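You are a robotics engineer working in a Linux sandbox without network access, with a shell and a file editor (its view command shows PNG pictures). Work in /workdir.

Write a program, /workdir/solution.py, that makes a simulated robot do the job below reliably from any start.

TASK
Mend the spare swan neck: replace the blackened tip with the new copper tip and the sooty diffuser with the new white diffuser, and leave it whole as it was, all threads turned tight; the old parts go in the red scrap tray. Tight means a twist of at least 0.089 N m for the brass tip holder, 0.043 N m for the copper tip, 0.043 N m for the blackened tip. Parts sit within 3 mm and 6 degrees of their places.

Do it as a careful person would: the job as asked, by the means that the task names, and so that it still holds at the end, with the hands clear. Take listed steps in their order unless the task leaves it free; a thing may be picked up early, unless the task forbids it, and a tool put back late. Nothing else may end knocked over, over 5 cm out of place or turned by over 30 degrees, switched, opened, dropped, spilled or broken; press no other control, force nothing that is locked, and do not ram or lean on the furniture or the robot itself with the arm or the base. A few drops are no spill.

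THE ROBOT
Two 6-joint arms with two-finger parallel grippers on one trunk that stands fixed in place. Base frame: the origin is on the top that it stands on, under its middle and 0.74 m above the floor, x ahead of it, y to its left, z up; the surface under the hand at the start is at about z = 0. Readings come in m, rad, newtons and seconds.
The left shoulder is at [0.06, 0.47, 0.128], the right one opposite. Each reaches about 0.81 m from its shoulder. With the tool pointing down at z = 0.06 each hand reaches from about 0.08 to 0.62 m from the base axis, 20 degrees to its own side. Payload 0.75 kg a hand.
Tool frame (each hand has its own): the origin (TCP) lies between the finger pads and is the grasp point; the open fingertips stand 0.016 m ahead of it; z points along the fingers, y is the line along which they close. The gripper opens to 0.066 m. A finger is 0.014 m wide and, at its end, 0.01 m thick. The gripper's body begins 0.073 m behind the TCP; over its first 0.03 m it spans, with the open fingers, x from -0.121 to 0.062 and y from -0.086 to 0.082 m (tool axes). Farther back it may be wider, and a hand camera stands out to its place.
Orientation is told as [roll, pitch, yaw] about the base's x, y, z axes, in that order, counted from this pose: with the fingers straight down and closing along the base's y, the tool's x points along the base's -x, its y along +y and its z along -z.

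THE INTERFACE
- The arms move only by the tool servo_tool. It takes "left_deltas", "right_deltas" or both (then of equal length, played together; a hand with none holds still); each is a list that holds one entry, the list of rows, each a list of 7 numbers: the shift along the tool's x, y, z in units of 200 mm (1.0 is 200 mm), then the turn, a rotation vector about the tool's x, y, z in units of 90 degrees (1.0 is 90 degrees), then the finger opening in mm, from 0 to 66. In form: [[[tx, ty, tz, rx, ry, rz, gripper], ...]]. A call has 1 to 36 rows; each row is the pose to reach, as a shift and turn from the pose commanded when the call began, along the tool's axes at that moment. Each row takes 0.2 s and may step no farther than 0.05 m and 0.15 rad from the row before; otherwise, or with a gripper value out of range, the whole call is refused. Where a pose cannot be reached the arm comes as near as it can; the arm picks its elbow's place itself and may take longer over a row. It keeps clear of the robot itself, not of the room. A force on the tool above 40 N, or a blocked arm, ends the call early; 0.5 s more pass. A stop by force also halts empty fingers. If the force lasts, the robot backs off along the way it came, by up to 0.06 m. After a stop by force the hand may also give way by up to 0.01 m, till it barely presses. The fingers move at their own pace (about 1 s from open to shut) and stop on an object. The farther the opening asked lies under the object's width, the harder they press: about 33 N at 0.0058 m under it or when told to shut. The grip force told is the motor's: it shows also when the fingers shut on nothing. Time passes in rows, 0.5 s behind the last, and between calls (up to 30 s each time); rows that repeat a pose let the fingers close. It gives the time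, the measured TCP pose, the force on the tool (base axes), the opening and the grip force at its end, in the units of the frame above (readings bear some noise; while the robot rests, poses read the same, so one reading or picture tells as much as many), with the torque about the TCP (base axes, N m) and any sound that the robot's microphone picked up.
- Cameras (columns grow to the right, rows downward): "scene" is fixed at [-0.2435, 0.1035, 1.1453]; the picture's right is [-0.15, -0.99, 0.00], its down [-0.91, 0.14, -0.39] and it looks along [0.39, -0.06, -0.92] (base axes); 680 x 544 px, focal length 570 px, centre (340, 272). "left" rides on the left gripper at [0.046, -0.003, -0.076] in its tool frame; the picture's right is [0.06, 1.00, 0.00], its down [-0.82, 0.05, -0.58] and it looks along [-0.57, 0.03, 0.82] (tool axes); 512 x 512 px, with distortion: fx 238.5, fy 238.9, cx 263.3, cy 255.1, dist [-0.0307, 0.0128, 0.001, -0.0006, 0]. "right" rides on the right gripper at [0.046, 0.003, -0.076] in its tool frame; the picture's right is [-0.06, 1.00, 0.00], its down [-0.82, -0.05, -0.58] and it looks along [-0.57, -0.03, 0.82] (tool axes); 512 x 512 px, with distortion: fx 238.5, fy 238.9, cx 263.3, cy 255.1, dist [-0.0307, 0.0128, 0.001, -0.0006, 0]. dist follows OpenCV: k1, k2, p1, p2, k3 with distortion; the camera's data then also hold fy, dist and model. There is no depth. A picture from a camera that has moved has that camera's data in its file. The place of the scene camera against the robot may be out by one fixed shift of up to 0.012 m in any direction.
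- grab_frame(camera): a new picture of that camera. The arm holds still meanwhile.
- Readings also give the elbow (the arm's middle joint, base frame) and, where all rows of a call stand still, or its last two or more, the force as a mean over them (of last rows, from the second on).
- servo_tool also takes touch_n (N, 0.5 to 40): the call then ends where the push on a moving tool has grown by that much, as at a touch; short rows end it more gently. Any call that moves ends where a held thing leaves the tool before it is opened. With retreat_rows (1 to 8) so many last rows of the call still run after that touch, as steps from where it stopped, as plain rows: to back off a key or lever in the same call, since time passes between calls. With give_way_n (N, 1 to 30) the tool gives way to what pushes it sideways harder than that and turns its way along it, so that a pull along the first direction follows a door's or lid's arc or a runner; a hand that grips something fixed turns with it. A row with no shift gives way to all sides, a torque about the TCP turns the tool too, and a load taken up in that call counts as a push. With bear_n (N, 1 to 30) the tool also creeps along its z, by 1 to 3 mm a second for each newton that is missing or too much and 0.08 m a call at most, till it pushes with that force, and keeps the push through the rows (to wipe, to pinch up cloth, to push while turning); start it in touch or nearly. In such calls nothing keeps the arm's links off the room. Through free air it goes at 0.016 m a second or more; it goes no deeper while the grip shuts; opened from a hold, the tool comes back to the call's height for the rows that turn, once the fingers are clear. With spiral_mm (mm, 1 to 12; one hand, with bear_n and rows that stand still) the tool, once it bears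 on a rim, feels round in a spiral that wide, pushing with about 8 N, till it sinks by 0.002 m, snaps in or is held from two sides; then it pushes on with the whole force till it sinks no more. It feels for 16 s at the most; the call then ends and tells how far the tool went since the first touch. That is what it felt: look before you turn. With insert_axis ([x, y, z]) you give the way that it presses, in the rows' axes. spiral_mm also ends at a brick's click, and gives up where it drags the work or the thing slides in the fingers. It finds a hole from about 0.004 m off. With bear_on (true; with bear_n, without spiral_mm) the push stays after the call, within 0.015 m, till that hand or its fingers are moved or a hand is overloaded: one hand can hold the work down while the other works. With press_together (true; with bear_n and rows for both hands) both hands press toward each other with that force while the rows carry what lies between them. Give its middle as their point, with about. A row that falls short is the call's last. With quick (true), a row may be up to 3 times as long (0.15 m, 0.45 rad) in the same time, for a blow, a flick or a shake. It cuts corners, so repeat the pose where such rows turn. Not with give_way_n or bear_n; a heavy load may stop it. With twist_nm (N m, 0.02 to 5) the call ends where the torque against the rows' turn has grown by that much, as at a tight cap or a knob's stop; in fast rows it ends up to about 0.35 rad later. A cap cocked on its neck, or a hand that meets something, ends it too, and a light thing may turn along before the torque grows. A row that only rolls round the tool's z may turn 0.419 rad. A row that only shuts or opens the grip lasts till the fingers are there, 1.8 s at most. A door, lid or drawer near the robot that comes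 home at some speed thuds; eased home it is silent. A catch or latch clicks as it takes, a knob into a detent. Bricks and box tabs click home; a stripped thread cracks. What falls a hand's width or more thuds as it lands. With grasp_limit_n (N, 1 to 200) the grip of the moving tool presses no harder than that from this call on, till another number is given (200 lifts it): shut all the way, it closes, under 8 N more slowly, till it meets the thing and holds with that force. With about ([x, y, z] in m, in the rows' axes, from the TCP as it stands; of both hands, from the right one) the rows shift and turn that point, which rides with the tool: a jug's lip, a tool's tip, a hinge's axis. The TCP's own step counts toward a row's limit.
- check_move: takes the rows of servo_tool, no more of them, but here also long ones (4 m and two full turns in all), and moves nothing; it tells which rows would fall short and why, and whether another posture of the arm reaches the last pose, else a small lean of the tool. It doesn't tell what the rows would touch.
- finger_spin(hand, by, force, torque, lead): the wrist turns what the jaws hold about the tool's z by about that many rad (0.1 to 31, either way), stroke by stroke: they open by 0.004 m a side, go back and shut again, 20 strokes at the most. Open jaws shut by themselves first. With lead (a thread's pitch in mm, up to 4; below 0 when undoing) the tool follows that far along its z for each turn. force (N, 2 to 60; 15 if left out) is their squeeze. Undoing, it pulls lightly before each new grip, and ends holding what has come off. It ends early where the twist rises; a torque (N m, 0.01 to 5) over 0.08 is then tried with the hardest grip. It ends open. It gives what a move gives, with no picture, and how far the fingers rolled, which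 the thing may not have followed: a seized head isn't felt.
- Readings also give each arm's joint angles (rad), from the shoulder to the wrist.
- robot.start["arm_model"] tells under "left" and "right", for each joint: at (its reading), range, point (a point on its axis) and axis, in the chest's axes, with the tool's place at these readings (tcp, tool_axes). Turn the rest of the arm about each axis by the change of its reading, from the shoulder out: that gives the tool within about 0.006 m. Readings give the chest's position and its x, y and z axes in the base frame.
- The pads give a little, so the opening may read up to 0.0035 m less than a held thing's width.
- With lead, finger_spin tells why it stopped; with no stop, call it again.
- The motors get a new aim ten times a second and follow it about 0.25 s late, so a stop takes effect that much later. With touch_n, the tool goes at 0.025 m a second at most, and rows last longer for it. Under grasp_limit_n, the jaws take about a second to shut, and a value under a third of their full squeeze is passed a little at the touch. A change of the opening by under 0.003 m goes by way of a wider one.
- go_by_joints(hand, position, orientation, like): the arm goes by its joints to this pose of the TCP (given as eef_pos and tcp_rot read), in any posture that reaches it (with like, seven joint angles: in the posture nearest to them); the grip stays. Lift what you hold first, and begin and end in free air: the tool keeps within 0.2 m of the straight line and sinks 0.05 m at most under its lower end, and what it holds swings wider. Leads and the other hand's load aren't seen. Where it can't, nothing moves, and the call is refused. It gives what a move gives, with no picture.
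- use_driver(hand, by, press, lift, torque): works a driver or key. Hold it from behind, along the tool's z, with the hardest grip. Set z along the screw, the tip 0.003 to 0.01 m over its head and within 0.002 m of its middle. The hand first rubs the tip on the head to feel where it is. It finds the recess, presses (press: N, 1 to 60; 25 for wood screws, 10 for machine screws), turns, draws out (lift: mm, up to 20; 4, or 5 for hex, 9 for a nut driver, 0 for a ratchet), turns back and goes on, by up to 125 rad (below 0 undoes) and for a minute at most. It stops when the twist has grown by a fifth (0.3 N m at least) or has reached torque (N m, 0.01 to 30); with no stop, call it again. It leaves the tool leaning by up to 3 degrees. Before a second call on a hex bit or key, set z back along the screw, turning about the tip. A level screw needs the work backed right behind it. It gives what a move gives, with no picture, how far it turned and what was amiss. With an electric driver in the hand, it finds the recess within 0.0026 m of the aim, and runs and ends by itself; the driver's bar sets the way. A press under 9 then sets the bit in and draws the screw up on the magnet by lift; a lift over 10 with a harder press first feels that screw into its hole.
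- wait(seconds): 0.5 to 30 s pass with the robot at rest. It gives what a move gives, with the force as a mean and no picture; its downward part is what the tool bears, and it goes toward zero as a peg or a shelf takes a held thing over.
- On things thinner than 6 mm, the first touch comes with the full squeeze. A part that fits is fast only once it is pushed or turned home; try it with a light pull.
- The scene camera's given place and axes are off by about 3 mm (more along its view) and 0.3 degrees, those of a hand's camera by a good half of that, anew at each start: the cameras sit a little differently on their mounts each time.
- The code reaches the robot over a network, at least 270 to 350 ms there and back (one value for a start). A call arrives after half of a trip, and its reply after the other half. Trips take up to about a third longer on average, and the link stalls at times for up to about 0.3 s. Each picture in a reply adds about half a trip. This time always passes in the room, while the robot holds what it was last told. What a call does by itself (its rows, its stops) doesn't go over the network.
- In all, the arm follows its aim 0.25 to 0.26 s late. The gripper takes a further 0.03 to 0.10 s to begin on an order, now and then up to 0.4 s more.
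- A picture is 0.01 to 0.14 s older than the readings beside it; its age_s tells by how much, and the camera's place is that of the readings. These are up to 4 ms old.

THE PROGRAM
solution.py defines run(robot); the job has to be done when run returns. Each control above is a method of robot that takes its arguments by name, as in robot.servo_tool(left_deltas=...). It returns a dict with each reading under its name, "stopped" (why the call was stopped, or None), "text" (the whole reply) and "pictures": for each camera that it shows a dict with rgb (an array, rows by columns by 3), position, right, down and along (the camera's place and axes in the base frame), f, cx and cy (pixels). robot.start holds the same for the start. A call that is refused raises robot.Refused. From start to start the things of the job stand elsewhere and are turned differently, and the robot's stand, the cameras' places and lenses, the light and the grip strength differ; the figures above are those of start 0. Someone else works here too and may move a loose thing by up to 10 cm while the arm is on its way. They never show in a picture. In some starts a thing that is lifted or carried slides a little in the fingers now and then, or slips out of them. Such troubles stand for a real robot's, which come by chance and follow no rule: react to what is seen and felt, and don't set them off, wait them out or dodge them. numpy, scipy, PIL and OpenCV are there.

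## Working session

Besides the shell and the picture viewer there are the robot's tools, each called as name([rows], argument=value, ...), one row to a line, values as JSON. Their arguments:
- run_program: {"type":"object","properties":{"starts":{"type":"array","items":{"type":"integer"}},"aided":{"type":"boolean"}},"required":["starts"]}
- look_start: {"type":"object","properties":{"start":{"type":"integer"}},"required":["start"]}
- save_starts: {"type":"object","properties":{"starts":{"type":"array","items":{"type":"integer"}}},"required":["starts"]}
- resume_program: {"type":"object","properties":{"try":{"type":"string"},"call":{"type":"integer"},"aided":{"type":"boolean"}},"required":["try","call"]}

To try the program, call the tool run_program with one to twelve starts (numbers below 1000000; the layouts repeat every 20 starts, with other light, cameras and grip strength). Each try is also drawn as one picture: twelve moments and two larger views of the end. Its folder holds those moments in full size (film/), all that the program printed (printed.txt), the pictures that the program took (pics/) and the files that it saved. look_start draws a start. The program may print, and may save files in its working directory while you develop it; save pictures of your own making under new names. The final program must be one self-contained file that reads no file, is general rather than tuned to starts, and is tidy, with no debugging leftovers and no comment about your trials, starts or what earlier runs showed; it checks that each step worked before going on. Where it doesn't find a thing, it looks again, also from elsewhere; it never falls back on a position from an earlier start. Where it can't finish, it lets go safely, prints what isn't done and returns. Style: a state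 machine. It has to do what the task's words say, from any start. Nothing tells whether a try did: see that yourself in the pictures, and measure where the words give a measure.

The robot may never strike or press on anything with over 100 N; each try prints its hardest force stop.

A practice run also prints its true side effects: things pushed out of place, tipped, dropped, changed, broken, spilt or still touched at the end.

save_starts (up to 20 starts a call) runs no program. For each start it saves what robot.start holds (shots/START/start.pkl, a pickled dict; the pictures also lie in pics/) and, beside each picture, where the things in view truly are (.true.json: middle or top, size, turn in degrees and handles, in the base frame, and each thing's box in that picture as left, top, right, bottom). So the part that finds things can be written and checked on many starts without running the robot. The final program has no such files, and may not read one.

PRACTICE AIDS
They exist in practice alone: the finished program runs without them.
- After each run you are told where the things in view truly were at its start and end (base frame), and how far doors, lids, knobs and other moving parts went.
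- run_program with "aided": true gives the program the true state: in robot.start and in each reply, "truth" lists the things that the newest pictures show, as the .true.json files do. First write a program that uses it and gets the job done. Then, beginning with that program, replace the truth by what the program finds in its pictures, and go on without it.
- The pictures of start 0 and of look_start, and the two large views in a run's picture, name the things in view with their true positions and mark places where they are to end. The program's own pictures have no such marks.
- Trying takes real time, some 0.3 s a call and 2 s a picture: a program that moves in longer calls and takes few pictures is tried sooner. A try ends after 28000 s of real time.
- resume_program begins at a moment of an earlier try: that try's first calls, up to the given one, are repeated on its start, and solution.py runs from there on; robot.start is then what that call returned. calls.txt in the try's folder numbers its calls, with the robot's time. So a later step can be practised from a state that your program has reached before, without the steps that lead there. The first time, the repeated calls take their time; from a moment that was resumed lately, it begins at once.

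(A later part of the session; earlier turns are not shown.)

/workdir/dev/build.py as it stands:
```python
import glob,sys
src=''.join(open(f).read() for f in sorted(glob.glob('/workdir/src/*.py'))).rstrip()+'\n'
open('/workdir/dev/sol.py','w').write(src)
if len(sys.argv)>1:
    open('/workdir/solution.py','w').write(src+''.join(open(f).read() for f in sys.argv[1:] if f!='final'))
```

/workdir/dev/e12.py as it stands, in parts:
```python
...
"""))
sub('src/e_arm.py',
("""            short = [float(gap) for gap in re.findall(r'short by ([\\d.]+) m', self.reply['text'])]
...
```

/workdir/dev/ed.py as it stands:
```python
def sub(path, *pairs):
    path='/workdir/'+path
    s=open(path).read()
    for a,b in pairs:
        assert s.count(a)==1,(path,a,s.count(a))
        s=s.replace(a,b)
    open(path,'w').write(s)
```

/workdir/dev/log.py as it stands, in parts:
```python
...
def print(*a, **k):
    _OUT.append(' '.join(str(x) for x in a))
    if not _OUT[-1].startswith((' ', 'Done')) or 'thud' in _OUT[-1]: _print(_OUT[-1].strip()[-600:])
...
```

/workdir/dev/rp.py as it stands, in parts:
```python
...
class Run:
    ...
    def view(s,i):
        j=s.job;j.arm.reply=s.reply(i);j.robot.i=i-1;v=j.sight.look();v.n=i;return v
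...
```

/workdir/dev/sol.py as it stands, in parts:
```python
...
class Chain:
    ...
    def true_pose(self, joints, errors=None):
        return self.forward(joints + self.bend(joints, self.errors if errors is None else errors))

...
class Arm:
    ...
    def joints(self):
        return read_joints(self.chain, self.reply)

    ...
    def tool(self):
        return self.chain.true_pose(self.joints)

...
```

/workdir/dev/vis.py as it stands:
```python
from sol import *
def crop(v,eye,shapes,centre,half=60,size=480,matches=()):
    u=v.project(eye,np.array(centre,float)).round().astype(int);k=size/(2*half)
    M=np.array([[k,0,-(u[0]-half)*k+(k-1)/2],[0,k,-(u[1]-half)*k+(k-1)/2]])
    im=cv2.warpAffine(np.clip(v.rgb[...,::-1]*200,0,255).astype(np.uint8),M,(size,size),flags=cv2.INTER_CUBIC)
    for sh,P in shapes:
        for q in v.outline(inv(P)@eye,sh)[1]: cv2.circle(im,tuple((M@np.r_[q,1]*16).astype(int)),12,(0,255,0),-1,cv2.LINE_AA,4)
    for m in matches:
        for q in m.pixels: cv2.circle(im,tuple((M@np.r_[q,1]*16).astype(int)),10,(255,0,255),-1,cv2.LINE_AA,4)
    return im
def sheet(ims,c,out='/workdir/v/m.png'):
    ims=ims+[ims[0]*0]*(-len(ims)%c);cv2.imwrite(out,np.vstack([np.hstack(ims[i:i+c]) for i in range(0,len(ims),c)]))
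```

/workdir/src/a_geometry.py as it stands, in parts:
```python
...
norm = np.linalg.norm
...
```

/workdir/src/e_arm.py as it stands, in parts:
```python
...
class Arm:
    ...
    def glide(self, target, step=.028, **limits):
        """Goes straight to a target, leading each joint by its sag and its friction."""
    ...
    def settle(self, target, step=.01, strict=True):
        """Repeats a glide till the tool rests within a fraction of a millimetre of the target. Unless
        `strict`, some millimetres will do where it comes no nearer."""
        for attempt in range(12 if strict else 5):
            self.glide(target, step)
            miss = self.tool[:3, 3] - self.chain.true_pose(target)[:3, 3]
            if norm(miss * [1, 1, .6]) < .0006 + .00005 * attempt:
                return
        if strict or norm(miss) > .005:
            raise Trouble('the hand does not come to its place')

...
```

run_program(starts=[2,16,4], aided=true)

```text
start 2: the program ran to its end; ended at 458 s after 186 calls; force stops 0; side effects: none; picture: runs/048_start2/film.png
truly, at the start (base frame, m): swan neck holder middle [0.197, -0.062, 0.075], turned -143.0 degrees; white diffuser middle [0.168, -0.227, 0.028], turned -92.0 degrees; copper tip middle [0.087, -0.198, 0.015], turned -148.0 degrees; nickel gas shroud middle [0.176, -0.078, 0.154], turned -143.0 degrees; blackened tip middle [0.176, -0.078, 0.179], turned -143.0 degrees; red scrap tray top [0.137, 0.149, 0.004], turned -69.0 degrees; spares board middle [0.167, -0.255, 0.013], turned -92.0 degrees; neck leaflet middle [0.449, -0.071, 0.133], turned -101.0 degrees
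truly, at the end (base frame, m): swan neck holder middle [0.197, -0.062, 0.075], turned -143.0 degrees; white diffuser middle [0.168, -0.227, 0.028], turned -92.0 degrees; copper tip middle [0.087, -0.198, 0.015], turned -148.0 degrees; nickel gas shroud middle [0.176, -0.078, 0.154], turned 29.0 degrees; blackened tip middle [0.176, -0.078, 0.179], turned -143.0 degrees; red scrap tray top [0.137, 0.149, 0.004], turned -69.0 degrees; spares board middle [0.167, -0.255, 0.013], turned -92.0 degrees; neck leaflet middle [0.449, -0.071, 0.133], turned -101.0 degrees
cpu 61 calls 187 pics 38

start 16: the program ran to its end; ended at 444 s after 181 calls; force stops 0; side effects: none; picture: runs/048_start16/film.png
truly, at the start (base frame, m): swan neck holder middle [0.192, -0.062, 0.075], turned -99.0 degrees; white diffuser middle [0.121, -0.214, 0.028], turned -108.0 degrees; copper tip middle [0.156, -0.348, 0.015], turned -123.0 degrees; nickel gas shroud middle [0.188, -0.088, 0.154], turned -99.0 degrees; red scrap tray top [0.146, 0.14, 0.004], turned -101.0 degrees; spares board middle [0.112, -0.241, 0.013], turned -108.0 degrees
truly, at the end (base frame, m): swan neck holder middle [0.192, -0.062, 0.075], turned -99.0 degrees; white diffuser middle [0.121, -0.214, 0.028], turned -108.0 degrees; copper tip middle [0.156, -0.348, 0.015], turned -123.0 degrees; nickel gas shroud middle [0.188, -0.089, 0.154], turned 87.0 degrees; red scrap tray top [0.146, 0.14, 0.004], turned -101.0 degrees; spares board middle [0.112, -0.241, 0.013], turned -108.0 degrees; neck leaflet middle [0.426, -0.045, 0.133], turned -81.0 degrees
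cpu 61 calls 182 pics 38

start 4: the program ran to its end; ended at 596 s after 258 calls; force stops 0; side effects: none; picture: runs/048_start4/film.png
truly, at the start (base frame, m): swan neck holder middle [0.226, -0.046, 0.075], turned -75.0 degrees; white diffuser middle [0.145, -0.201, 0.028], turned -109.0 degrees; copper tip middle [0.038, -0.262, 0.015], turned -25.0 degrees; nickel gas shroud middle [0.233, -0.072, 0.154], turned -75.0 degrees; blackened tip middle [0.233, -0.072, 0.179], turned -75.0 degrees; red scrap tray top [0.126, 0.138, 0.004], turned -86.0 degrees; neck leaflet middle [0.45, -0.092, 0.133], turned -86.0 degrees; spares board middle [0.135, -0.227, 0.013], turned -109.0 degrees
truly, at the end (base frame, m): swan neck holder middle [0.226, -0.046, 0.075], turned -75.0 degrees; white diffuser middle [0.145, -0.201, 0.028], turned -109.0 degrees; copper tip middle [0.038, -0.262, 0.015], turned -25.0 degrees; nickel gas shroud middle [0.233, -0.071, 0.154], turned 94.0 degrees; red scrap tray top [0.126, 0.138, 0.004], turned -86.0 degrees; spares board middle [0.135, -0.227, 0.013], turned -109.0 degrees; neck leaflet middle [0.45, -0.092, 0.133], turned -86.0 degrees
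mount: the hand does not come to its place
cpu 69 calls 259 pics 46
```

```bash
cd /workdir; grep -v "shows_on_neck" runs/048_start4/detail.txt | grep -B12 -A22 "does not come" | cut -c1-190
```

```text
    park [144] at [ 270.1 -420.8   -3.2] moved [-0.4 -0.4 -0. ] tilt [-0.3  0.2] share 0.85
  [144] t=357 -> find  tool [ 326.3 -406.3  108.9] w 0.0468 nicke[ 270 -428   42]/57/0
    refine [152] at [ 271.2 -420.6   -4.9] moved [ 1.1  0.1 -1.7] axis [ -0.4   0.4 100. ] share 0.81
  [152] t=374 -> grip_loose  tool [ 270.1 -420.5  140.6] w 0.0500 nicke[ 270 -428   42]/57/0
    grip 1 [0.23, -0.27, 2.49, -0.07, 0.92, 0.0] z [-0.0, -0.0, -1.0] room 37.0
    grip_loose [158] at [ 271.3 -420.4   -4.9] moved [0.2 0.3 0. ] tilt [-0.3  0.2] share 0.71
  [164] t=399 -> lift  tool [ 270.8 -419.8   49.2] w 0.0265 nicke[ 270 -427   42]/57/0
    look [167] at [ 267.  -421.6   17.5] moved [0.1 0.  1.4] tilt [2.2 0.4] share 0.67
  [167] t=404 -> deliver  tool [ 268.7 -421.3   70.2] w 0.0265 
    look [170] at [228.1 -62.7 213.2] moved [-0.5  0.   0.3] tilt [ 0.6 -0.2] share 0.70
    look [176] at [228.3 -62.6 195.1] moved [ 0.3  0.  -0.2] tilt [0.8 0.5] share 0.77
    track_neck [176] at [225.7 -63.7  -3.8] moved [ 0.6 -0.3 -0. ] tilt [ 0. -0.] share 0.69
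mount: the hand does not come to its place
  [190] t=449 -> park  tool [227.8 -65.4 214.5] w 0.0265 
    look [194] at [ 268.9 -419.6   15.7] moved [ 0.2  0.  -0.2] tilt [-0.  -0.1] share 0.69
    set_down [56.3, 56.5, 56.5, 56.5, 56.7, 54.7, 53.1, 52.8, 51.6, 51.5] [-6.2, 0.7, 23.4]
    park [208] at [ 269.2 -420.2   -3.6] moved [-0.8 -0.4 -0. ] tilt [0.  0.1] share 0.71
  [208] t=481 -> find  tool [ 267.6 -419.2  108.5] w 0.0465 nicke[ 269 -427   42]/57/0
    refine [216] at [ 269.6 -420.1   -4.6] moved [ 0.4  0.1 -0.9] axis [  0.    0.2 100. ] share 0.81
  [216] t=498 -> grip_loose  tool [ 268.7 -420.6  138.6] w 0.0501 nicke[ 269 -427   42]/57/0
    grip 1 [0.23, -0.27, 2.5, -0.07, 0.92, -0.3] z [-0.0, -0.0, -1.0] room 37.4
    grip_loose [222] at [ 269.8 -419.9   -4.6] moved [0.2 0.2 0. ] tilt [0.  0.1] share 0.77
  [227] t=521 -> lift  tool [ 269.6 -420.4   48.5] w 0.0272 nicke[ 270 -428   42]/57/0
    look [230] at [ 266.9 -420.7   21.3] moved [-0.1  0.   1.1] tilt [0.3 0. ] share 0.76
  [230] t=526 -> deliver  tool [ 266.8 -420.9   73.3] w 0.0272 
    look [233] at [226.3 -63.  213.8] moved [-0.2  0.   0.1] tilt [0.  0.2] share 0.74
    look [239] at [225.3 -63.3 194.8] moved [ 0.1  0.  -0.1] tilt [0.2 0.2] share 0.74
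    track_neck [239] at [225.8 -63.4  -3.8] moved [ 0.1 -0.  -0. ] tilt [ 0. -0.] share 0.76
    settle 8
    lower left -4.8 calls 1 [False]
      [249] heard: snap
  [251] t=574 -> check  tool [225.6 -63.6 160.9] w 0.0473 
  [256] t=586 -> next_step  tool [225.7 -63.4 253.9] w 0.0473 swan [226 -46  75]/-75/0 white[ 145 -201   28]/-109/0 coppe[  38 -262   15]/-25/0 nicke[233 -71 154]/94/0 black[233 -72 179]/-75
Done: on
cpu 69 calls 259 pics 46
```

```bash
cd /workdir/dev; python3 - <<'E'
from rp import *
R=Run('048_start4');j=R.job;a=j.arm
for i in list(range(170,191))+list(range(233,250)):
    n,kw,o=R.L[i]
    if 'right_eef_pos' not in o: print(i,n);continue
    a.reply=o;r=np.array(kw['right_deltas'][0]) if 'right_deltas' in kw else np.zeros((1,7))
    print(i,len(r),a.tool[:3,3]*1e3,np.round(a.joints*1e3).astype(int),o['right_ft_force'])
E
cd ../runs; grep -h "settle" 04[0-8]*/detail.txt 039*/detail.txt | sort | uniq -c; grep -c "does not come to" 039*/detail.txt 04*/detail.txt | grep -v :0
```

```text
170 grab_frame
171 5 [229.07 -61.7  247.73] [1173  319 1065  -62 1788   -9] [1.9, 3.6, -0.2]
172 4 [228.76 -61.62 246.42] [1174  320 1069  -62 1786   -8] [1.0, 4.3, 0.2]
173 4 [228.66 -61.72 246.72] [1174  319 1069  -62 1786   -8] [-0.9, 0.1, -2.6]
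174 4 [228.46 -61.82 247.22] [1175  319 1067  -62 1788   -7] [0.3, 1.5, -1.1]
175 4 [228.97 -62.21 247.69] [1174  318 1068  -64 1788   -8] [-0.1, -2.0, -2.6]
176 grab_frame
177 16 [228.29 -62.58 192.95] [1175  298 1280  -63 1596   -8] [1.0, 2.8, -0.4]
178 5 [228.09 -62.58 193.05] [1175  296 1282  -63 1593   -7] [1.5, 2.7, -0.3]
179 4 [228.09 -62.47 193.28] [1174  296 1282  -61 1593   -8] [1.6, 2.8, -0.1]
180 4 [228.6  -62.76 193.35] [1174  295 1284  -63 1591   -8] [0.2, -0.5, -1.5]
181 4 [228.3  -63.36 193.54] [1174  296 1281  -63 1598   -6] [-0.5, -1.4, -4.2]
182 4 [228.   -62.96 193.87] [1174  293 1284  -61 1592   -8] [0.8, 2.0, -0.8]
183 4 [227.38 -63.89 193.04] [1175  292 1289  -63 1592   -5] [-0.1, -2.8, -3.4]
184 4 [227.28 -63.89 193.34] [1175  291 1290  -63 1592   -4] [0.4, 0.8, -1.6]
185 4 [227.89 -63.67 193.54] [1174  291 1289  -63 1590   -5] [-1.1, 0.8, -1.3]
186 4 [227.69 -64.07 193.74] [1174  291 1288  -63 1593   -5] [-0.7, -1.4, -2.5]
187 4 [227.69 -64.07 194.04] [1174  291 1287  -63 1594   -6] [-0.3, 0.0, -1.3]
188 4 [227.59 -63.58 194.24] [1175  289 1289  -63 1590   -5] [1.0, 0.5, -1.5]
189 1 [227.89 -64.07 194.31] [1175  291 1286  -65 1595   -4] [-0.8, -1.1, -1.4]
190 8 [227.81 -65.35 214.49] [1175  290 1220  -66 1665   -6] [-0.6, -0.7, -1.7]
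233 grab_frame
234 5 [227.36 -61.95 248.38] [1181  300 1092  -72 1761   -1] [1.5, 4.6, 0.4]
235 4 [227.34 -62.26 246.43] [1182  299 1100  -75 1756    0] [2.3, 4.2, 1.5]
236 4 [226.44 -63.07 248.01] [1184  295 1101  -76 1758   -1] [1.8, 3.8, 1.6]
237 4 [226.13 -63.18 248.21] [1184  294 1101  -76 1759    0] [0.3, -0.1, -2.3]
238 4 [225.31 -63.39 246.76] [1184  292 1109  -72 1754    1] [2.5, 5.4, 1.2]
239 grab_frame
240 16 [226.93 -62.58 194.07] [1183  280 1304  -75 1568   -3] [-0.9, -1.3, -1.7]
241 4 [226.94 -63.37 193.2 ] [1181  278 1309  -73 1565   -4] [-0.5, 0.4, -2.7]
242 4 [227.44 -62.86 193.4 ] [1181  278 1309  -73 1563   -6] [0.3, 3.1, -0.7]
243 4 [226.84 -63.96 193.49] [1181  278 1308  -73 1570    0] [0.1, 1.1, -1.0]
244 4 [226.84 -64.06 193.79] [1181  278 1308  -73 1570    0] [2.0, 2.0, 0.0]
245 4 [226.84 -63.66 194.1 ] [1181  277 1307  -73 1569    1] [1.8, 2.3, -0.6]
246 4 [226.53 -63.99 194.03] [1183  275 1310  -77 1567    3] [-0.3, -0.2, -2.3]
247 4 [225.73 -63.18 196.4 ] [1184  276 1301  -73 1574    0] [0.3, -0.7, -2.3]
248 22 [225.39 -63.86 175.37] [1185  275 1372  -75 1502    1] [-0.7, 0.0, 0.6]
249 21 [225.53 -63.57 161.02] [1184  277 1418  -74 1447    3] [-1.4, -2.6, 10.3]
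      1     settle 10
      8     settle 6
      2     settle 7
      2     settle 8
      2     settle 9
041_start2/detail.txt:1
042_start2/detail.txt:3
048_start4/detail.txt:1
```

```bash
cd /workdir/dev; cat > e13.py <<'E'
from ed import sub
sub('src/e_arm.py',
("""        \"\"\"Repeats a glide till the tool rests within a fraction of a millimetre of the target. Unless
        `strict`, some millimetres will do where it comes no nearer.\"\"\"
        for attempt in range(12 if strict else 5):
            self.glide(target, step)
            miss = self.tool[:3, 3] - self.chain.true_pose(target)[:3, 3]
            if norm(miss * [1, 1, .6]) < .0006 + .00005 * attempt:
                return
""","""        \"\"\"Repeats a glide till the tool rests within a fraction of a millimetre of the target, aiming beyond it
        where a joint sticks. Unless `strict`, some millimetres will do where it comes no nearer.\"\"\"
        beyond = np.zeros(6)
        for attempt in range(12 if strict else 5):
            self.glide(target + beyond, step)
            miss = self.tool[:3, 3] - self.chain.true_pose(target)[:3, 3]
            if norm(miss * [1, 1, .6]) < .0006 + .00005 * attempt:
                return
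            if attempt > 1:
                beyond = np.clip(beyond + .4 * (target - self.joints), -.01, .01)
"""))
E
python3 e13.py; cd ..; tail -c 200 src/a_geometry.py | od -c | tail -3; python3 dev/build.py dev/log.py; python3 -c "import solution"
```

```text
0000260       s   p   r   e   a   d   )  \n                   r   e   t
0000300   u   r   n       x  \n  \n  \n
0000310
```

run_program(starts=[104,121,142,163,185,206,227,248])

```text
start 104: the program ran to its end; ended at 1133 s after 520 calls; force stops 0; side effects: none; picture: runs/049_start104/film.png
truly, at the start (base frame, m): swan neck holder middle [0.226, -0.046, 0.075], turned -75.0 degrees; white diffuser middle [0.145, -0.201, 0.028], turned -109.0 degrees; copper tip middle [0.038, -0.262, 0.015], turned -25.0 degrees; nickel gas shroud middle [0.233, -0.072, 0.154], turned -75.0 degrees; blackened tip middle [0.233, -0.072, 0.179], turned -75.0 degrees; red scrap tray top [0.126, 0.138, 0.004], turned -86.0 degrees; neck leaflet middle [0.45, -0.092, 0.133], turned -86.0 degrees; spares board middle [0.135, -0.227, 0.013], turned -109.0 degrees
truly, at the end (base frame, m): swan neck holder middle [0.226, -0.048, 0.075], turned -76.0 degrees; copper tip middle [0.232, -0.073, 0.179], turned 98.0 degrees; nickel gas shroud middle [0.232, -0.073, 0.154], turned -73.0 degrees; blackened tip middle [0.124, 0.147, 0.009], turned -8.0 degrees; sooty diffuser middle [0.13, 0.122, 0.012], turned -56.0 degrees; red scrap tray top [0.126, 0.141, 0.004], turned -86.0 degrees; spares board middle [0.135, -0.227, 0.013], turned -109.0 degrees; neck leaflet middle [0.45, -0.092, 0.133], turned -86.0 degrees
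cpu 60 calls 521 pics 89

start 121: the program ran to its end; ended at 1251 s after 595 calls; force stops 0; side effects: none; picture: runs/049_start121/film.png
truly, at the start (base frame, m): swan neck holder middle [0.153, -0.068, 0.075], turned -55.0 degrees; white diffuser middle [0.149, -0.249, 0.028], turned -88.0 degrees; copper tip middle [0.062, -0.344, 0.015], turned -33.0 degrees; nickel gas shroud middle [0.168, -0.09, 0.154], turned -55.0 degrees; blackened tip middle [0.168, -0.09, 0.179], turned -55.0 degrees; red scrap tray top [0.163, 0.141, 0.004], turned -93.0 degrees; spares board middle [0.15, -0.277, 0.013], turned -88.0 degrees; neck leaflet middle [0.44, -0.053, 0.133], turned -108.0 degrees
truly, at the end (base frame, m): swan neck holder middle [0.152, -0.071, 0.075], turned -58.0 degrees; copper tip middle [0.166, -0.094, 0.179], turned 97.0 degrees; nickel gas shroud middle [0.166, -0.094, 0.154], turned -61.0 degrees; blackened tip middle [0.153, 0.152, 0.009], turned 166.0 degrees; sooty diffuser middle [0.164, 0.125, 0.012], turned -51.0 degrees; red scrap tray top [0.163, 0.143, 0.004], turned -93.0 degrees; spares board middle [0.149, -0.277, 0.013], turned -87.0 degrees; neck leaflet middle [0.44, -0.053, 0.133], turned -108.0 degrees
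cpu 76 calls 596 pics 95

start 142: the program ran to its end; ended at 1145 s after 536 calls; force stops 0; side effects: none; picture: runs/049_start142/film.png
truly, at the start (base frame, m): swan neck holder middle [0.197, -0.062, 0.075], turned -143.0 degrees; white diffuser middle [0.168, -0.227, 0.028], turned -92.0 degrees; copper tip middle [0.087, -0.198, 0.015], turned -148.0 degrees; nickel gas shroud middle [0.176, -0.078, 0.154], turned -143.0 degrees; blackened tip middle [0.176, -0.078, 0.179], turned -143.0 degrees; red scrap tray top [0.137, 0.149, 0.004], turned -69.0 degrees; spares board middle [0.167, -0.255, 0.013], turned -92.0 degrees; neck leaflet middle [0.449, -0.071, 0.133], turned -101.0 degrees
truly, at the end (base frame, m): swan neck holder middle [0.196, -0.064, 0.075], turned -141.0 degrees; copper tip middle [0.175, -0.081, 0.179], turned -1.0 degrees; nickel gas shroud middle [0.175, -0.081, 0.155], turned -144.0 degrees; blackened tip middle [0.13, 0.159, 0.009], turned 172.0 degrees; sooty diffuser middle [0.145, 0.138, 0.012], turned -129.0 degrees; red scrap tray top [0.137, 0.152, 0.004], turned -69.0 degrees; spares board middle [0.167, -0.255, 0.013], turned -92.0 degrees; neck leaflet middle [0.449, -0.071, 0.133], turned -101.0 degrees
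cpu 61 calls 537 pics 89

start 163: the program ran to its end; ended at 1495 s after 694 calls; force stops 0; side effects: none; picture: runs/049_start163/film.png
truly, at the start (base frame, m): swan neck holder middle [0.18, -0.064, 0.075], turned -144.0 degrees; white diffuser middle [0.109, -0.234, 0.028], turned -106.0 degrees; copper tip middle [0.13, -0.366, 0.015], turned -117.0 degrees; nickel gas shroud middle [0.159, -0.079, 0.154], turned -144.0 degrees; blackened tip middle [0.159, -0.079, 0.179], turned -144.0 degrees; red scrap tray top [0.157, 0.155, 0.004], turned -104.0 degrees; neck leaflet middle [0.447, -0.086, 0.133], turned -91.0 degrees; spares board middle [0.101, -0.261, 0.013], turned -106.0 degrees
truly, at the end (base frame, m): swan neck holder middle [0.179, -0.066, 0.075], turned -142.0 degrees; copper tip middle [0.158, -0.083, 0.179], turned 69.0 degrees; nickel gas shroud middle [0.158, -0.083, 0.154], turned 104.0 degrees; blackened tip middle [0.16, 0.167, 0.009], turned 171.0 degrees; sooty diffuser middle [0.153, 0.139, 0.012], turned -141.0 degrees; red scrap tray top [0.157, 0.158, 0.004], turned -104.0 degrees; spares board middle [0.101, -0.261, 0.013], turned -106.0 degrees; neck leaflet middle [0.447, -0.086, 0.133], turned -91.0 degrees
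[568] heard: thud
mount: the part has slipped out of the fingers
cpu 110 calls 695 pics 113

start 185: the program ran to its end; ended at 1156 s after 526 calls; force stops 0; side effects: none; picture: runs/049_start185/film.png
truly, at the start (base frame, m): swan neck holder middle [0.22, -0.056, 0.075], turned -85.0 degrees; white diffuser middle [0.143, -0.214, 0.028], turned -107.0 degrees; copper tip middle [0.127, -0.135, 0.015], turned 86.0 degrees; nickel gas shroud middle [0.222, -0.082, 0.154], turned -85.0 degrees; blackened tip middle [0.222, -0.082, 0.179], turned -85.0 degrees; red scrap tray top [0.153, 0.133, 0.004], turned -71.0 degrees; neck leaflet middle [0.422, -0.091, 0.133], turned -97.0 degrees; spares board middle [0.134, -0.241, 0.013], turned -107.0 degrees
truly, at the end (base frame, m): swan neck holder middle [0.219, -0.059, 0.075], turned -87.0 degrees; copper tip middle [0.22, -0.085, 0.179], turned 142.0 degrees; nickel gas shroud middle [0.221, -0.085, 0.154], turned -86.0 degrees; blackened tip middle [0.147, 0.143, 0.009], turned -10.0 degrees; sooty diffuser middle [0.161, 0.117, 0.012], turned -73.0 degrees; red scrap tray top [0.153, 0.135, 0.004], turned -71.0 degrees; spares board middle [0.134, -0.241, 0.013], turned -107.0 degrees; neck leaflet middle [0.422, -0.091, 0.133], turned -97.0 degrees
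cpu 61 calls 527 pics 89

start 206: the program ran to its end; ended at 1218 s after 575 calls; force stops 0; side effects: none; picture: runs/049_start206/film.png
truly, at the start (base frame, m): swan neck holder middle [0.181, -0.037, 0.075], turned -45.0 degrees; white diffuser middle [0.141, -0.251, 0.028], turned -107.0 degrees; copper tip middle [0.222, -0.339, 0.015], turned -68.0 degrees; nickel gas shroud middle [0.2, -0.055, 0.154], turned -45.0 degrees; red scrap tray top [0.167, 0.16, 0.004], turned -86.0 degrees; spares board middle [0.133, -0.278, 0.013], turned -107.0 degrees
truly, at the end (base frame, m): swan neck holder middle [0.181, -0.038, 0.075], turned -46.0 degrees; nickel gas shroud middle [0.199, -0.058, 0.154], turned -44.0 degrees; blackened tip middle [0.164, 0.173, 0.009], turned -11.0 degrees; sooty diffuser middle [0.172, 0.15, 0.012], turned -38.0 degrees; red scrap tray top [0.167, 0.164, 0.004], turned -86.0 degrees; spares board middle [0.133, -0.278, 0.013], turned -107.0 degrees; neck leaflet middle [0.435, -0.031, 0.133], turned -78.0 degrees
cpu 65 calls 576 pics 95

start 227: the program ran to its end; ended at 1139 s after 522 calls; force stops 0; side effects: none; picture: runs/049_start227/film.png
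truly, at the start (base frame, m): swan neck holder middle [0.183, -0.07, 0.075], turned -78.0 degrees; white diffuser middle [0.129, -0.233, 0.028], turned -83.0 degrees; copper tip middle [0.205, -0.198, 0.015], turned 97.0 degrees; nickel gas shroud middle [0.189, -0.096, 0.154], turned -78.0 degrees; blackened tip middle [0.189, -0.096, 0.179], turned -78.0 degrees; red scrap tray top [0.148, 0.121, 0.004], turned -83.0 degrees; spares board middle [0.132, -0.261, 0.013], turned -83.0 degrees
truly, at the end (base frame, m): swan neck holder middle [0.183, -0.072, 0.075], turned -80.0 degrees; copper tip middle [0.188, -0.098, 0.179], turned 3.0 degrees; nickel gas shroud middle [0.188, -0.098, 0.154], turned -78.0 degrees; blackened tip middle [0.143, 0.135, 0.009], turned -10.0 degrees; sooty diffuser middle [0.154, 0.106, 0.012], turned -70.0 degrees; red scrap tray top [0.149, 0.125, 0.004], turned -83.0 degrees; spares board middle [0.132, -0.261, 0.013], turned -83.0 degrees; neck leaflet middle [0.42, -0.067, 0.133], turned -103.0 degrees
cpu 61 calls 523 pics 89

start 248: the program ran to its end; ended at 4256 s after 1349 calls; force stops 0; side effects: none; picture: runs/049_start248/film.png
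truly, at the start (base frame, m): swan neck holder middle [0.188, -0.036, 0.075], turned -65.0 degrees; white diffuser middle [0.158, -0.193, 0.028], turned -94.0 degrees; copper tip middle [0.052, -0.332, 0.015], turned 20.0 degrees; nickel gas shroud middle [0.199, -0.06, 0.154], turned -65.0 degrees; red scrap tray top [0.13, 0.143, 0.004], turned -92.0 degrees; spares board middle [0.156, -0.221, 0.013], turned -94.0 degrees; neck leaflet middle [0.454, -0.046, 0.133], turned -85.0 degrees
truly, at the end (base frame, m): swan neck holder middle [0.188, -0.037, 0.075], turned -66.0 degrees; white diffuser middle [0.199, -0.062, 0.136], turned -64.0 degrees; brass tip holder middle [0.199, -0.062, 0.157], turned 120.0 degrees; copper tip middle [0.199, -0.062, 0.179], turned 176.0 degrees; nickel gas shroud middle [0.201, -0.671, 0.014], turned 87.0 degrees; blackened tip middle [0.128, 0.154, 0.009], turned -7.0 degrees; sooty diffuser middle [0.127, 0.127, 0.012], turned -52.0 degrees; red scrap tray top [0.13, 0.145, 0.004], turned -92.0 degrees; spares board middle [0.156, -0.221, 0.013], turned -94.0 degrees; neck leaflet middle [0.454, -0.046, 0.133], turned -85.0 degrees
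[529] heard: thud
mount: the part has slipped out of the fingers
find: the shroud is not to be seen
find: the shroud is not to be seen
find: the shroud is not to be seen
find: the shroud is not to be seen
find: the shroud is not to be seen
find: the shroud is not to be seen
find: the shroud is not to be seen
find: the shroud is not to be seen
find: the shroud is not to be seen
find: the shroud is not to be seen
find: the shroud is not to be seen
find: the shroud is not to be seen
Not done: push the shroud on
cpu 1140 calls 1350 pics 379
```

```bash
cd /workdir/runs; grep -v "shows_on_neck" 049_start248/detail.txt | awk '/slipped/,0' | head -34 | cut -c1-200; for d in 040_start3 040_start10 040_start12 040_start16 040_start19 041_start2 041_start4; do echo $d; grep -A1 "> next_step" $d/detail.txt | grep -o "swan \[[^]]*\]/[-0-9]*\|black\[[^]]*\]" | grep swan | sed 's/swan //; s/  *75\]//' | tr '\n' ' '; echo; done
```

```text
mount: the part has slipped out of the fingers
  [532] t=1123 -> find  tool [ 207.7 -141.2  281.8] w 0.0390 
    candidates [539] [([207.0, -13.0, 33.0], [0.4, -0.9, -0.0])]
    refine [544] at [247.2 -87.   28. ] moved [ 40.5 -73.9  -5. ] axis [-42.9  90.3   1.5] share 0.49
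    candidates [546] [([146.0, 50.0, 32.0], [0.4, -0.9, 0.0])]
    refine [552] at [183.3 -31.8  34.5] moved [ 37.7 -81.5   2.6] axis [-45.6  88.9  -3.9] share 0.37
    candidates [555] [([217.0, -1.0, 12.0], [0.5, 0.9, -0.0])]
    refine [561] at [267.7  84.4  11.9] moved [51.  85.3 -0. ] axis [-55.5 -83.2   0.2] share 0.10
    candidates [564] [([349.0, 58.0, 12.0], [0.1, -1.0, 0.0])]
    refine [570] at [361.5 -45.   10.5] moved [  12.7 -103.2   -1.3] axis [-11.   99.4   0.6] share 0.34
    candidates [573] [([111.0, -261.0, 32.0], [1.0, -0.1, -0.0]), ([104.0, -176.0, 33.0], [1.0, -0.0, -0.0])]
    refine [579] at [ 189.6 -263.8   26.7] moved [78.4 -2.6 -5.5] axis [-99.8   5.4  -1.8] share 0.39
    refine [586] at [ 193.4 -175.2   27.9] moved [88.9  0.8 -5.1] axis [-99.5   9.5  -1.1] share 0.39
    candidates [589] [([186.0, -264.0, 32.0], [-1.0, 0.0, 0.1])]
    refine [595] at [ 188.5 -264.2   26.8] moved [ 2.2 -0.4 -5. ] axis [-99.8   6.1  -2.5] share 0.46
    candidates [598] [([248.0, -665.0, 12.0], [-1.0, 0.0, 0.0]), ([248.0, -665.0, 12.0], [-1.0, 0.0, 0.0]), ([248.0, -665.0, 12.0], [-1.0, 0.0, 0.0])]
    candidates [600] []
    candidates [603] []
    candidates [605] []
    candidates [607] []
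    candidates [609] [([249.0, -667.0, 12.0], [-1.0, 0.0, 0.0]), ([249.0, -667.0, 12.0], [-1.0, 0.0, 0.0]), ([249.0, -667.0, 12.0], [-1.0, 0.0, 0.0])]
find: the shroud is not to be seen
  [612] t=1406 -> find  tool [ 200.3 -601.2  288.7] w 0.0621 
    candidates [619] [([202.0, -18.0, 32.0], [-0.9, -0.4, -0.0])]
    refine [624] at [124.5 -49.2  31.3] moved [-77.9 -31.4  -0.5] axis [90.3 42.9  2.7] share 0.27
    candidates [626] [([177.0, -25.0, 32.0], [-0.4, 0.9, 0.0])]
    refine [632] at [183.3 -31.9  35.6] moved [ 6.1 -6.7  3.4] axis [-43.7  89.9  -0.1] share 0.37
    candidates [635] []
    candidates [637] [([349.0, 58.0, 12.0], [0.1, -1.0, 0.0]), ([357.0, -24.0, 12.0], [-0.1, 1.0, -0.0])]
    refine [643] at [361.6 -44.7   8.6] moved [  13.1 -102.8   -3.2] axis [-10.5  99.4  -0.9] share 0.36
    refine [650] at [359.2 -23.7   9.3] moved [ 2.7  0.2 -2.6] axis [-10.5  99.4  -1.1] share 0.37
    candidates [653] [([111.0, -259.0, 32.0], [1.0, -0.1, -0.0]), ([104.0, -175.0, 33.0], [1.0, -0.0, -0.0])]
    refine [659] at [ 105.6 -259.8   26.8] moved [-5.4 -1.2 -5.4] axis [99.9 -4.8 -1.6] share 0.40
    refine [666] at [ 193.1 -175.1   28.1] moved [88.7 -0.1 -4.5] axis [-99.5   9.4  -2.5] share 0.40
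040_start3
[180 -64/-144 [180 -64/-144 [180 -64/-144 [180 -64/-144 [180 -64/-144 [180 -64/-144 [179 -66/-142 [179 -66/-142 [179 -66/-142 
040_start10
[209 -39/-86 [209 -39/-86 [209 -39/-86 [209 -39/-86 [209 -39/-86 [209 -39/-86 [209 -39/-86 [209 -40/-86 [209 -40/-87 [209 -40/-87 
040_start12
[240 -63/-109 [240 -63/-109 [240 -63/-109 [240 -63/-109 [240 -63/-109 [240 -63/-109 [239 -65/-109 [239 -65/-109 [239 -65/-109 
040_start16
[192 -62/-99 [192 -62/-99 [192 -62/-99 [192 -62/-99 [192 -62/-99 [192 -62/-99 [192 -63/-99 [192 -64/-99 [192 -64/-99 
040_start19
[192 -68/-113 [192 -68/-113 [192 -68/-113 [192 -68/-113 [192 -68/-113 [192 -68/-113 [192 -68/-113 [191 -70/-113 [191 -71/-113 [191 -71/-113 
041_start2
[197 -62/-143 [197 -62/-143 [197 -62/-143 [197 -62/-143 [197 -62/-143 [197 -62/-143 [197 -63/-142 [196 -64/-142 [196 -64/-142 
041_start4
[226 -46/-75 [226 -46/-75 [226 -46/-75 [226 -46/-75 [226 -46/-75 [226 -46/-75 [226 -48/-76 [226 -48/-76 [226 -48/-76 
```

```bash
cd /workdir/dev; grep -n "> screw\|> check\|> unscrew\|track_neck" ../runs/049_start121/detail.txt | cut -c1-120 | sed -n 1,60p | awk '{$1="";print}' | tail -42; python3 - <<'E'
from rp import *
R=Run('049_start121');j=R.job;a=j.arm
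import re
t=open('/workdir/runs/049_start121/detail.txt').read();s=[int(x) for x in re.findall(r'\[(\d+)\] t=\d+ -> screw',t)][0]
for i in range(s-2,s+40):
    n,kw,o=R.L[i]
    if 'right_eef_pos' not in o: continue
    a.reply=o;r=np.array(kw['right_deltas'][0]) if 'right_deltas' in kw else np.zeros((1,7))
    print(i,n[:2],len(r),'dz %.1f'%(r[-1,2]*200),'g%d'%r[-1,6],a.tool[:3,3]*1e3,'%.2f'%a.joints[5],o['right_ft_force'])
E
```

```text
 track_neck [31] at [169.8 -90. -1.9] moved [ 0.2 0.8 -0. ] tilt [ 0. -0.] share 0.89
 track_neck [60] at [169.9 -90.8 -1.9] moved [ 1.2 -0. -0. ] tilt [ 0. -0.] share 0.64
 track_neck [76] at [168.7 -89.6 -1.9] moved [-0.8 -0.3 0. ] tilt [ 0. -0.] share 0.58
 [78] t=171 -> unscrew tool [169.4 -89. 187.2] w 0.0084
 track_neck [82] at [169.2 -89.6 -1.9] moved [0.3 0.4 0. ] tilt [ 0. -0.] share 0.65
 track_neck [87] at [169. -89.7 -1.9] moved [-0.1 -0.2 0. ] tilt [ 0. -0.] share 0.66
 track_neck [93] at [169.3 -89.7 -1.9] moved [0.2 0.3 0. ] tilt [0. 0.] share 0.67
 track_neck [98] at [169.2 -89.5 -1.9] moved [-0.2 -0. 0. ] tilt [0. 0.] share 0.60
 track_neck [103] at [169.3 -89.8 -1.9] moved [ 0.2 -0.1 0. ] tilt [0. 0.] share 0.64
 track_neck [129] at [169.5 -90. -1.9] moved [-0. 0.2 0. ] tilt [0. 0.] share 0.72
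 [134] t=318 -> unscrew tool [169.4 -89.8 165.6] w 0.0148
 track_neck [138] at [169.3 -89.7 -1.9] moved [-0.3 0. 0. ] tilt [0. 0.] share 0.76
 track_neck [143] at [169.3 -89.8 -1.9] moved [ 0. -0. -0.] tilt [0. 0.] share 0.78
 track_neck [148] at [169.3 -89.9 -1.9] moved [ 0.1 -0.1 -0. ] tilt [0. 0.] share 0.78
 track_neck [153] at [168.9 -90. -1.9] moved [-0.2 -0.4 0. ] tilt [0. 0.] share 0.78
 track_neck [158] at [169.4 -89.9 -1.9] moved [0.2 0.5 0. ] tilt [0. 0.] share 0.77
 track_neck [163] at [169.5 -90. -1.9] moved [ 0.2 -0. 0. ] tilt [0. 0.] share 0.76
 track_neck [196] at [169.6 -90.4 -1.9] moved [ 0.6 0.4 -0. ] tilt [0. 0.] share 0.66
 track_neck [244] at [169.4 -90.3 -1.9] moved [ 0.2 0. -0. ] tilt [0. 0.] share 0.82
 track_neck [246] at [169.6 -90.1 -1.9] moved [-0. 0.3 0. ] tilt [0. 0.] share 0.78
 [251] t=582 -> check tool [169.7 -90.2 146.4] w 0.0384
 track_neck [289] at [169.5 -90. -1.9] moved [-0.6 1.6 -0. ] tilt [0. 0.] share 0.71
 track_neck [294] at [169.3 -89.8 -1.9] moved [-0.3 -0. 0. ] tilt [0. 0.] share 0.82
 [298] t=687 -> screw tool [169.8 -90. 169.4] w 0.0137
 track_neck [306] at [168.1 -92.2 -1.9] moved [ 1.3 -2.4 -0. ] tilt [0. 0.] share 0.64
 track_neck [314] at [168.3 -92.4 -1.9] moved [ 0.2 0. -0. ] tilt [0. 0.] share 0.65
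 track_neck [320] at [168.5 -92.2 -1.9] moved [-0. 0.3 -0. ] tilt [0. 0.] share 0.67
 track_neck [329] at [168.3 -92.4 -1.9] moved [ 0.1 -0.3 -0. ] tilt [0. 0.] share 0.70
 [374] t=818 -> check tool [168.7 -92.4 166.2] w 0.0338
 track_neck [466] at [168. -92.4 -1.9] moved [ 0.4 0. -0. ] tilt [0. 0.] share 0.76
 track_neck [470] at [168.2 -92.4 -1.9] moved [0.1 0.1 0. ] tilt [0. 0.] share 0.76
 [472] t=1002 -> screw tool [169. -91.9 193.2] w 0.0086
 track_neck [480] at [168.2 -94. -1.9] moved [ 1.4 -0.9 -0. ] tilt [ 0. -0.] share 0.67
 track_neck [491] at [168.1 -94.1 -1.9] moved [ 0.1 -0.2 -0. ] tilt [ 0. -0.] share 0.76
 track_neck [497] at [167.9 -94.1 -1.9] moved [-0.1 -0.1 -0. ] tilt [ 0. -0.] share 0.68
 track_neck [506] at [168.2 -94.2 -1.9] moved [ 0.2 0.2 -0. ] tilt [ 0. -0.] share 0.75
 [544] t=1131 -> check tool [167.9 -94.1 188.5] w 0.0283
 track_neck [583] at [167.8 -94.7 -1.9] moved [ 0.6 -0.3 -0. ] tilt [ 0. -0.] share 0.79
 [588] t=1229 -> check tool [168.2 -93.2 163.2] w 0.0466
296 se 4 dz -0.0 g0 [168.89 -88.49 172.9 ] -2.68 [1.0, 1.5, -0.8]
297 se 4 dz -0.0 g0 [168.58 -90.19 172.99] -2.68 [-0.7, 0.7, -0.6]
298 se 9 dz 17.1 g0 [169.76 -90.   169.4 ] -2.68 [0.0, -2.5, 16.0]
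299 se 36 dz 0.0 g0 [169.54 -90.21 167.96] 2.27 [0.3, 2.0, 9.2]
300 se 3 dz 0.0 g0 [169.64 -90.21 167.86] 2.69 [-0.7, -1.7, 8.7]
301 go 1 dz 0.0 g0 [169.74 -90.21 167.96] 2.69 [0.1, -1.2, -1.8]
302 se 7 dz -4.1 g0 [168.56 -92.31 168.21] 2.69 [-0.2, -5.1, -11.5]
303 se 2 dz 4.1 g0 [168.56 -92.31 168.11] 2.69 [-1.0, -5.5, 3.4]
304 se 2 dz 0.0 g33 [168.96 -90.6  168.19] 2.69 [-0.6, -0.9, -1.0]
305 se 14 dz 0.0 g33 [169.84 -89.71 168.05] -2.53 [0.1, -1.4, -1.7]
307 se 4 dz -1.2 g33 [168.47 -92.71 169.22] -2.51 [-0.4, -1.9, -1.9]
308 se 4 dz 0.0 g33 [168.47 -91.89 169.32] -2.51 [-0.1, 1.1, -0.1]
309 se 2 dz 0.0 g0 [168.77 -92.1  169.32] -2.51 [0.9, 2.1, 0.0]
310 se 36 dz 1.0 g0 [168.37 -92.   168.61] 2.42 [0.4, 0.1, 0.7]
311 se 2 dz 0.1 g0 [168.47 -92.   168.51] 2.69 [0.3, 2.0, 1.4]
312 se 2 dz 0.0 g33 [168.57 -92.01 168.51] 2.69 [0.4, 0.7, -0.3]
313 se 14 dz 0.0 g33 [167.77 -91.69 168.61] -2.53 [0.0, 0.6, 0.4]
315 se 2 dz 0.0 g0 [168.77 -92.3  168.72] -2.54 [0.6, 0.7, 0.2]
316 se 36 dz 1.0 g0 [168.36 -92.   167.81] 2.41 [1.6, 2.5, 0.3]
317 se 2 dz 0.1 g0 [168.47 -92.   167.72] 2.69 [0.8, 1.1, 1.4]
318 se 2 dz 0.0 g33 [168.46 -92.   167.71] 2.69 [-0.7, 0.9, -0.2]
319 se 14 dz 0.0 g33 [168.07 -91.69 167.71] -2.53 [0.7, 2.4, 0.4]
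321 se 2 dz 0.0 g0 [168.76 -92.3  167.61] -2.54 [1.5, 2.5, 0.9]
322 se 36 dz 1.0 g0 [168.26 -92.4  166.81] 2.38 [1.8, 1.8, -0.4]
323 se 2 dz 0.0 g0 [168.36 -92.39 166.81] 2.53 [1.6, 1.3, 0.9]
324 se 1 dz 0.0 g0 [168.36 -92.39 166.82] 2.57 [1.3, 2.0, 0.3]
325 se 2 dz 0.0 g0 [168.36 -92.4  166.81] 2.71 [2.4, 2.2, 0.7]
326 se 2 dz 0.0 g0 [168.46 -92.4  166.71] 2.85 [0.1, 2.5, 0.2]
327 se 2 dz 0.0 g33 [168.46 -92.5  166.71] 2.85 [0.0, 1.6, 0.6]
328 se 14 dz 0.0 g33 [167.86 -92.49 166.71] -2.37 [0.9, 2.3, -0.4]
330 se 2 dz 0.0 g0 [168.06 -92.89 166.82] -2.37 [0.7, 3.4, 0.1]
331 se 2 dz 0.0 g0 [167.96 -92.9  166.71] -2.24 [0.2, 1.5, -0.6]
332 se 2 dz 0.0 g0 [167.96 -92.79 166.72] -2.10 [1.2, 2.4, 0.6]
333 se 1 dz 0.0 g0 [167.96 -92.8  166.71] -2.05 [0.2, 1.6, -0.3]
334 se 2 dz 0.0 g0 [167.96 -92.7  166.7 ] -1.91 [0.2, 1.3, -0.4]
335 se 2 dz 0.0 g0 [167.86 -92.7  166.6 ] -1.77 [0.6, 2.0, 0.0]
336 se 2 dz 0.0 g0 [167.96 -92.6  166.61] -1.63 [1.0, 1.0, -0.2]
337 se 2 dz 0.0 g0 [167.96 -92.49 166.61] -1.49 [1.4, 3.2, 1.4]
```

```bash
cd /workdir/dev; python3 - <<'E'
from rp import *
ims=[]
for run,i in (('043_start2',372),('043_start14',347),('049_start248',609),('049_start248',598)):
  R=Run(run);c=R.view(i).camera;print(run,i,c[:3,3],c[:3,2]);im=R.L[i][2]['pictures']['right']['rgb'][::-1,::-1,::-1].copy()
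  im=(255*(im/255.)**.6).astype(np.uint8);ims.append(cv2.resize(im[:320,120:440] if i<400 else im,(768,768),interpolation=cv2.INTER_CUBIC))
sheet(ims,2)
E
grep -h "pull" ../runs/049*/detail.txt | awk '{print $2, $3,$4,$5}' | tr -d '[],' | awk '{printf "%s %.1f; ", substr($1,1,1), $3-$2}'
```

```text
043_start2 372 [ 0.43 -0.49  0.06] [-0.32 -0.95 -0.06]
043_start14 347 [ 0.23 -0.59  0.36] [-0.17 -0.55 -0.82]
049_start248 609 [ 0.22 -0.56  0.34] [-0.3  -0.5  -0.81]
049_start248 598 [ 0.23 -0.49  0.34] [ 0.57 -0.11 -0.82]
T 2.3; T 2.9; F 0.0; F 0.2; T 2.2; T 5.3; F 0.2; F 0.1; T 4.5; T 3.6; F -0.2; F 0.1; T 4.0; T 5.1; F 0.3; F -0.2; T 2.9; T 4.7; F 0.1; F 0.1; T 4.0; T 4.1; F 0.1; F 0.2; T 2.9; T 3.8; F 0.2; F 0.0; T 5.4; T 3.2; F 0.0; F 0.2; 
```

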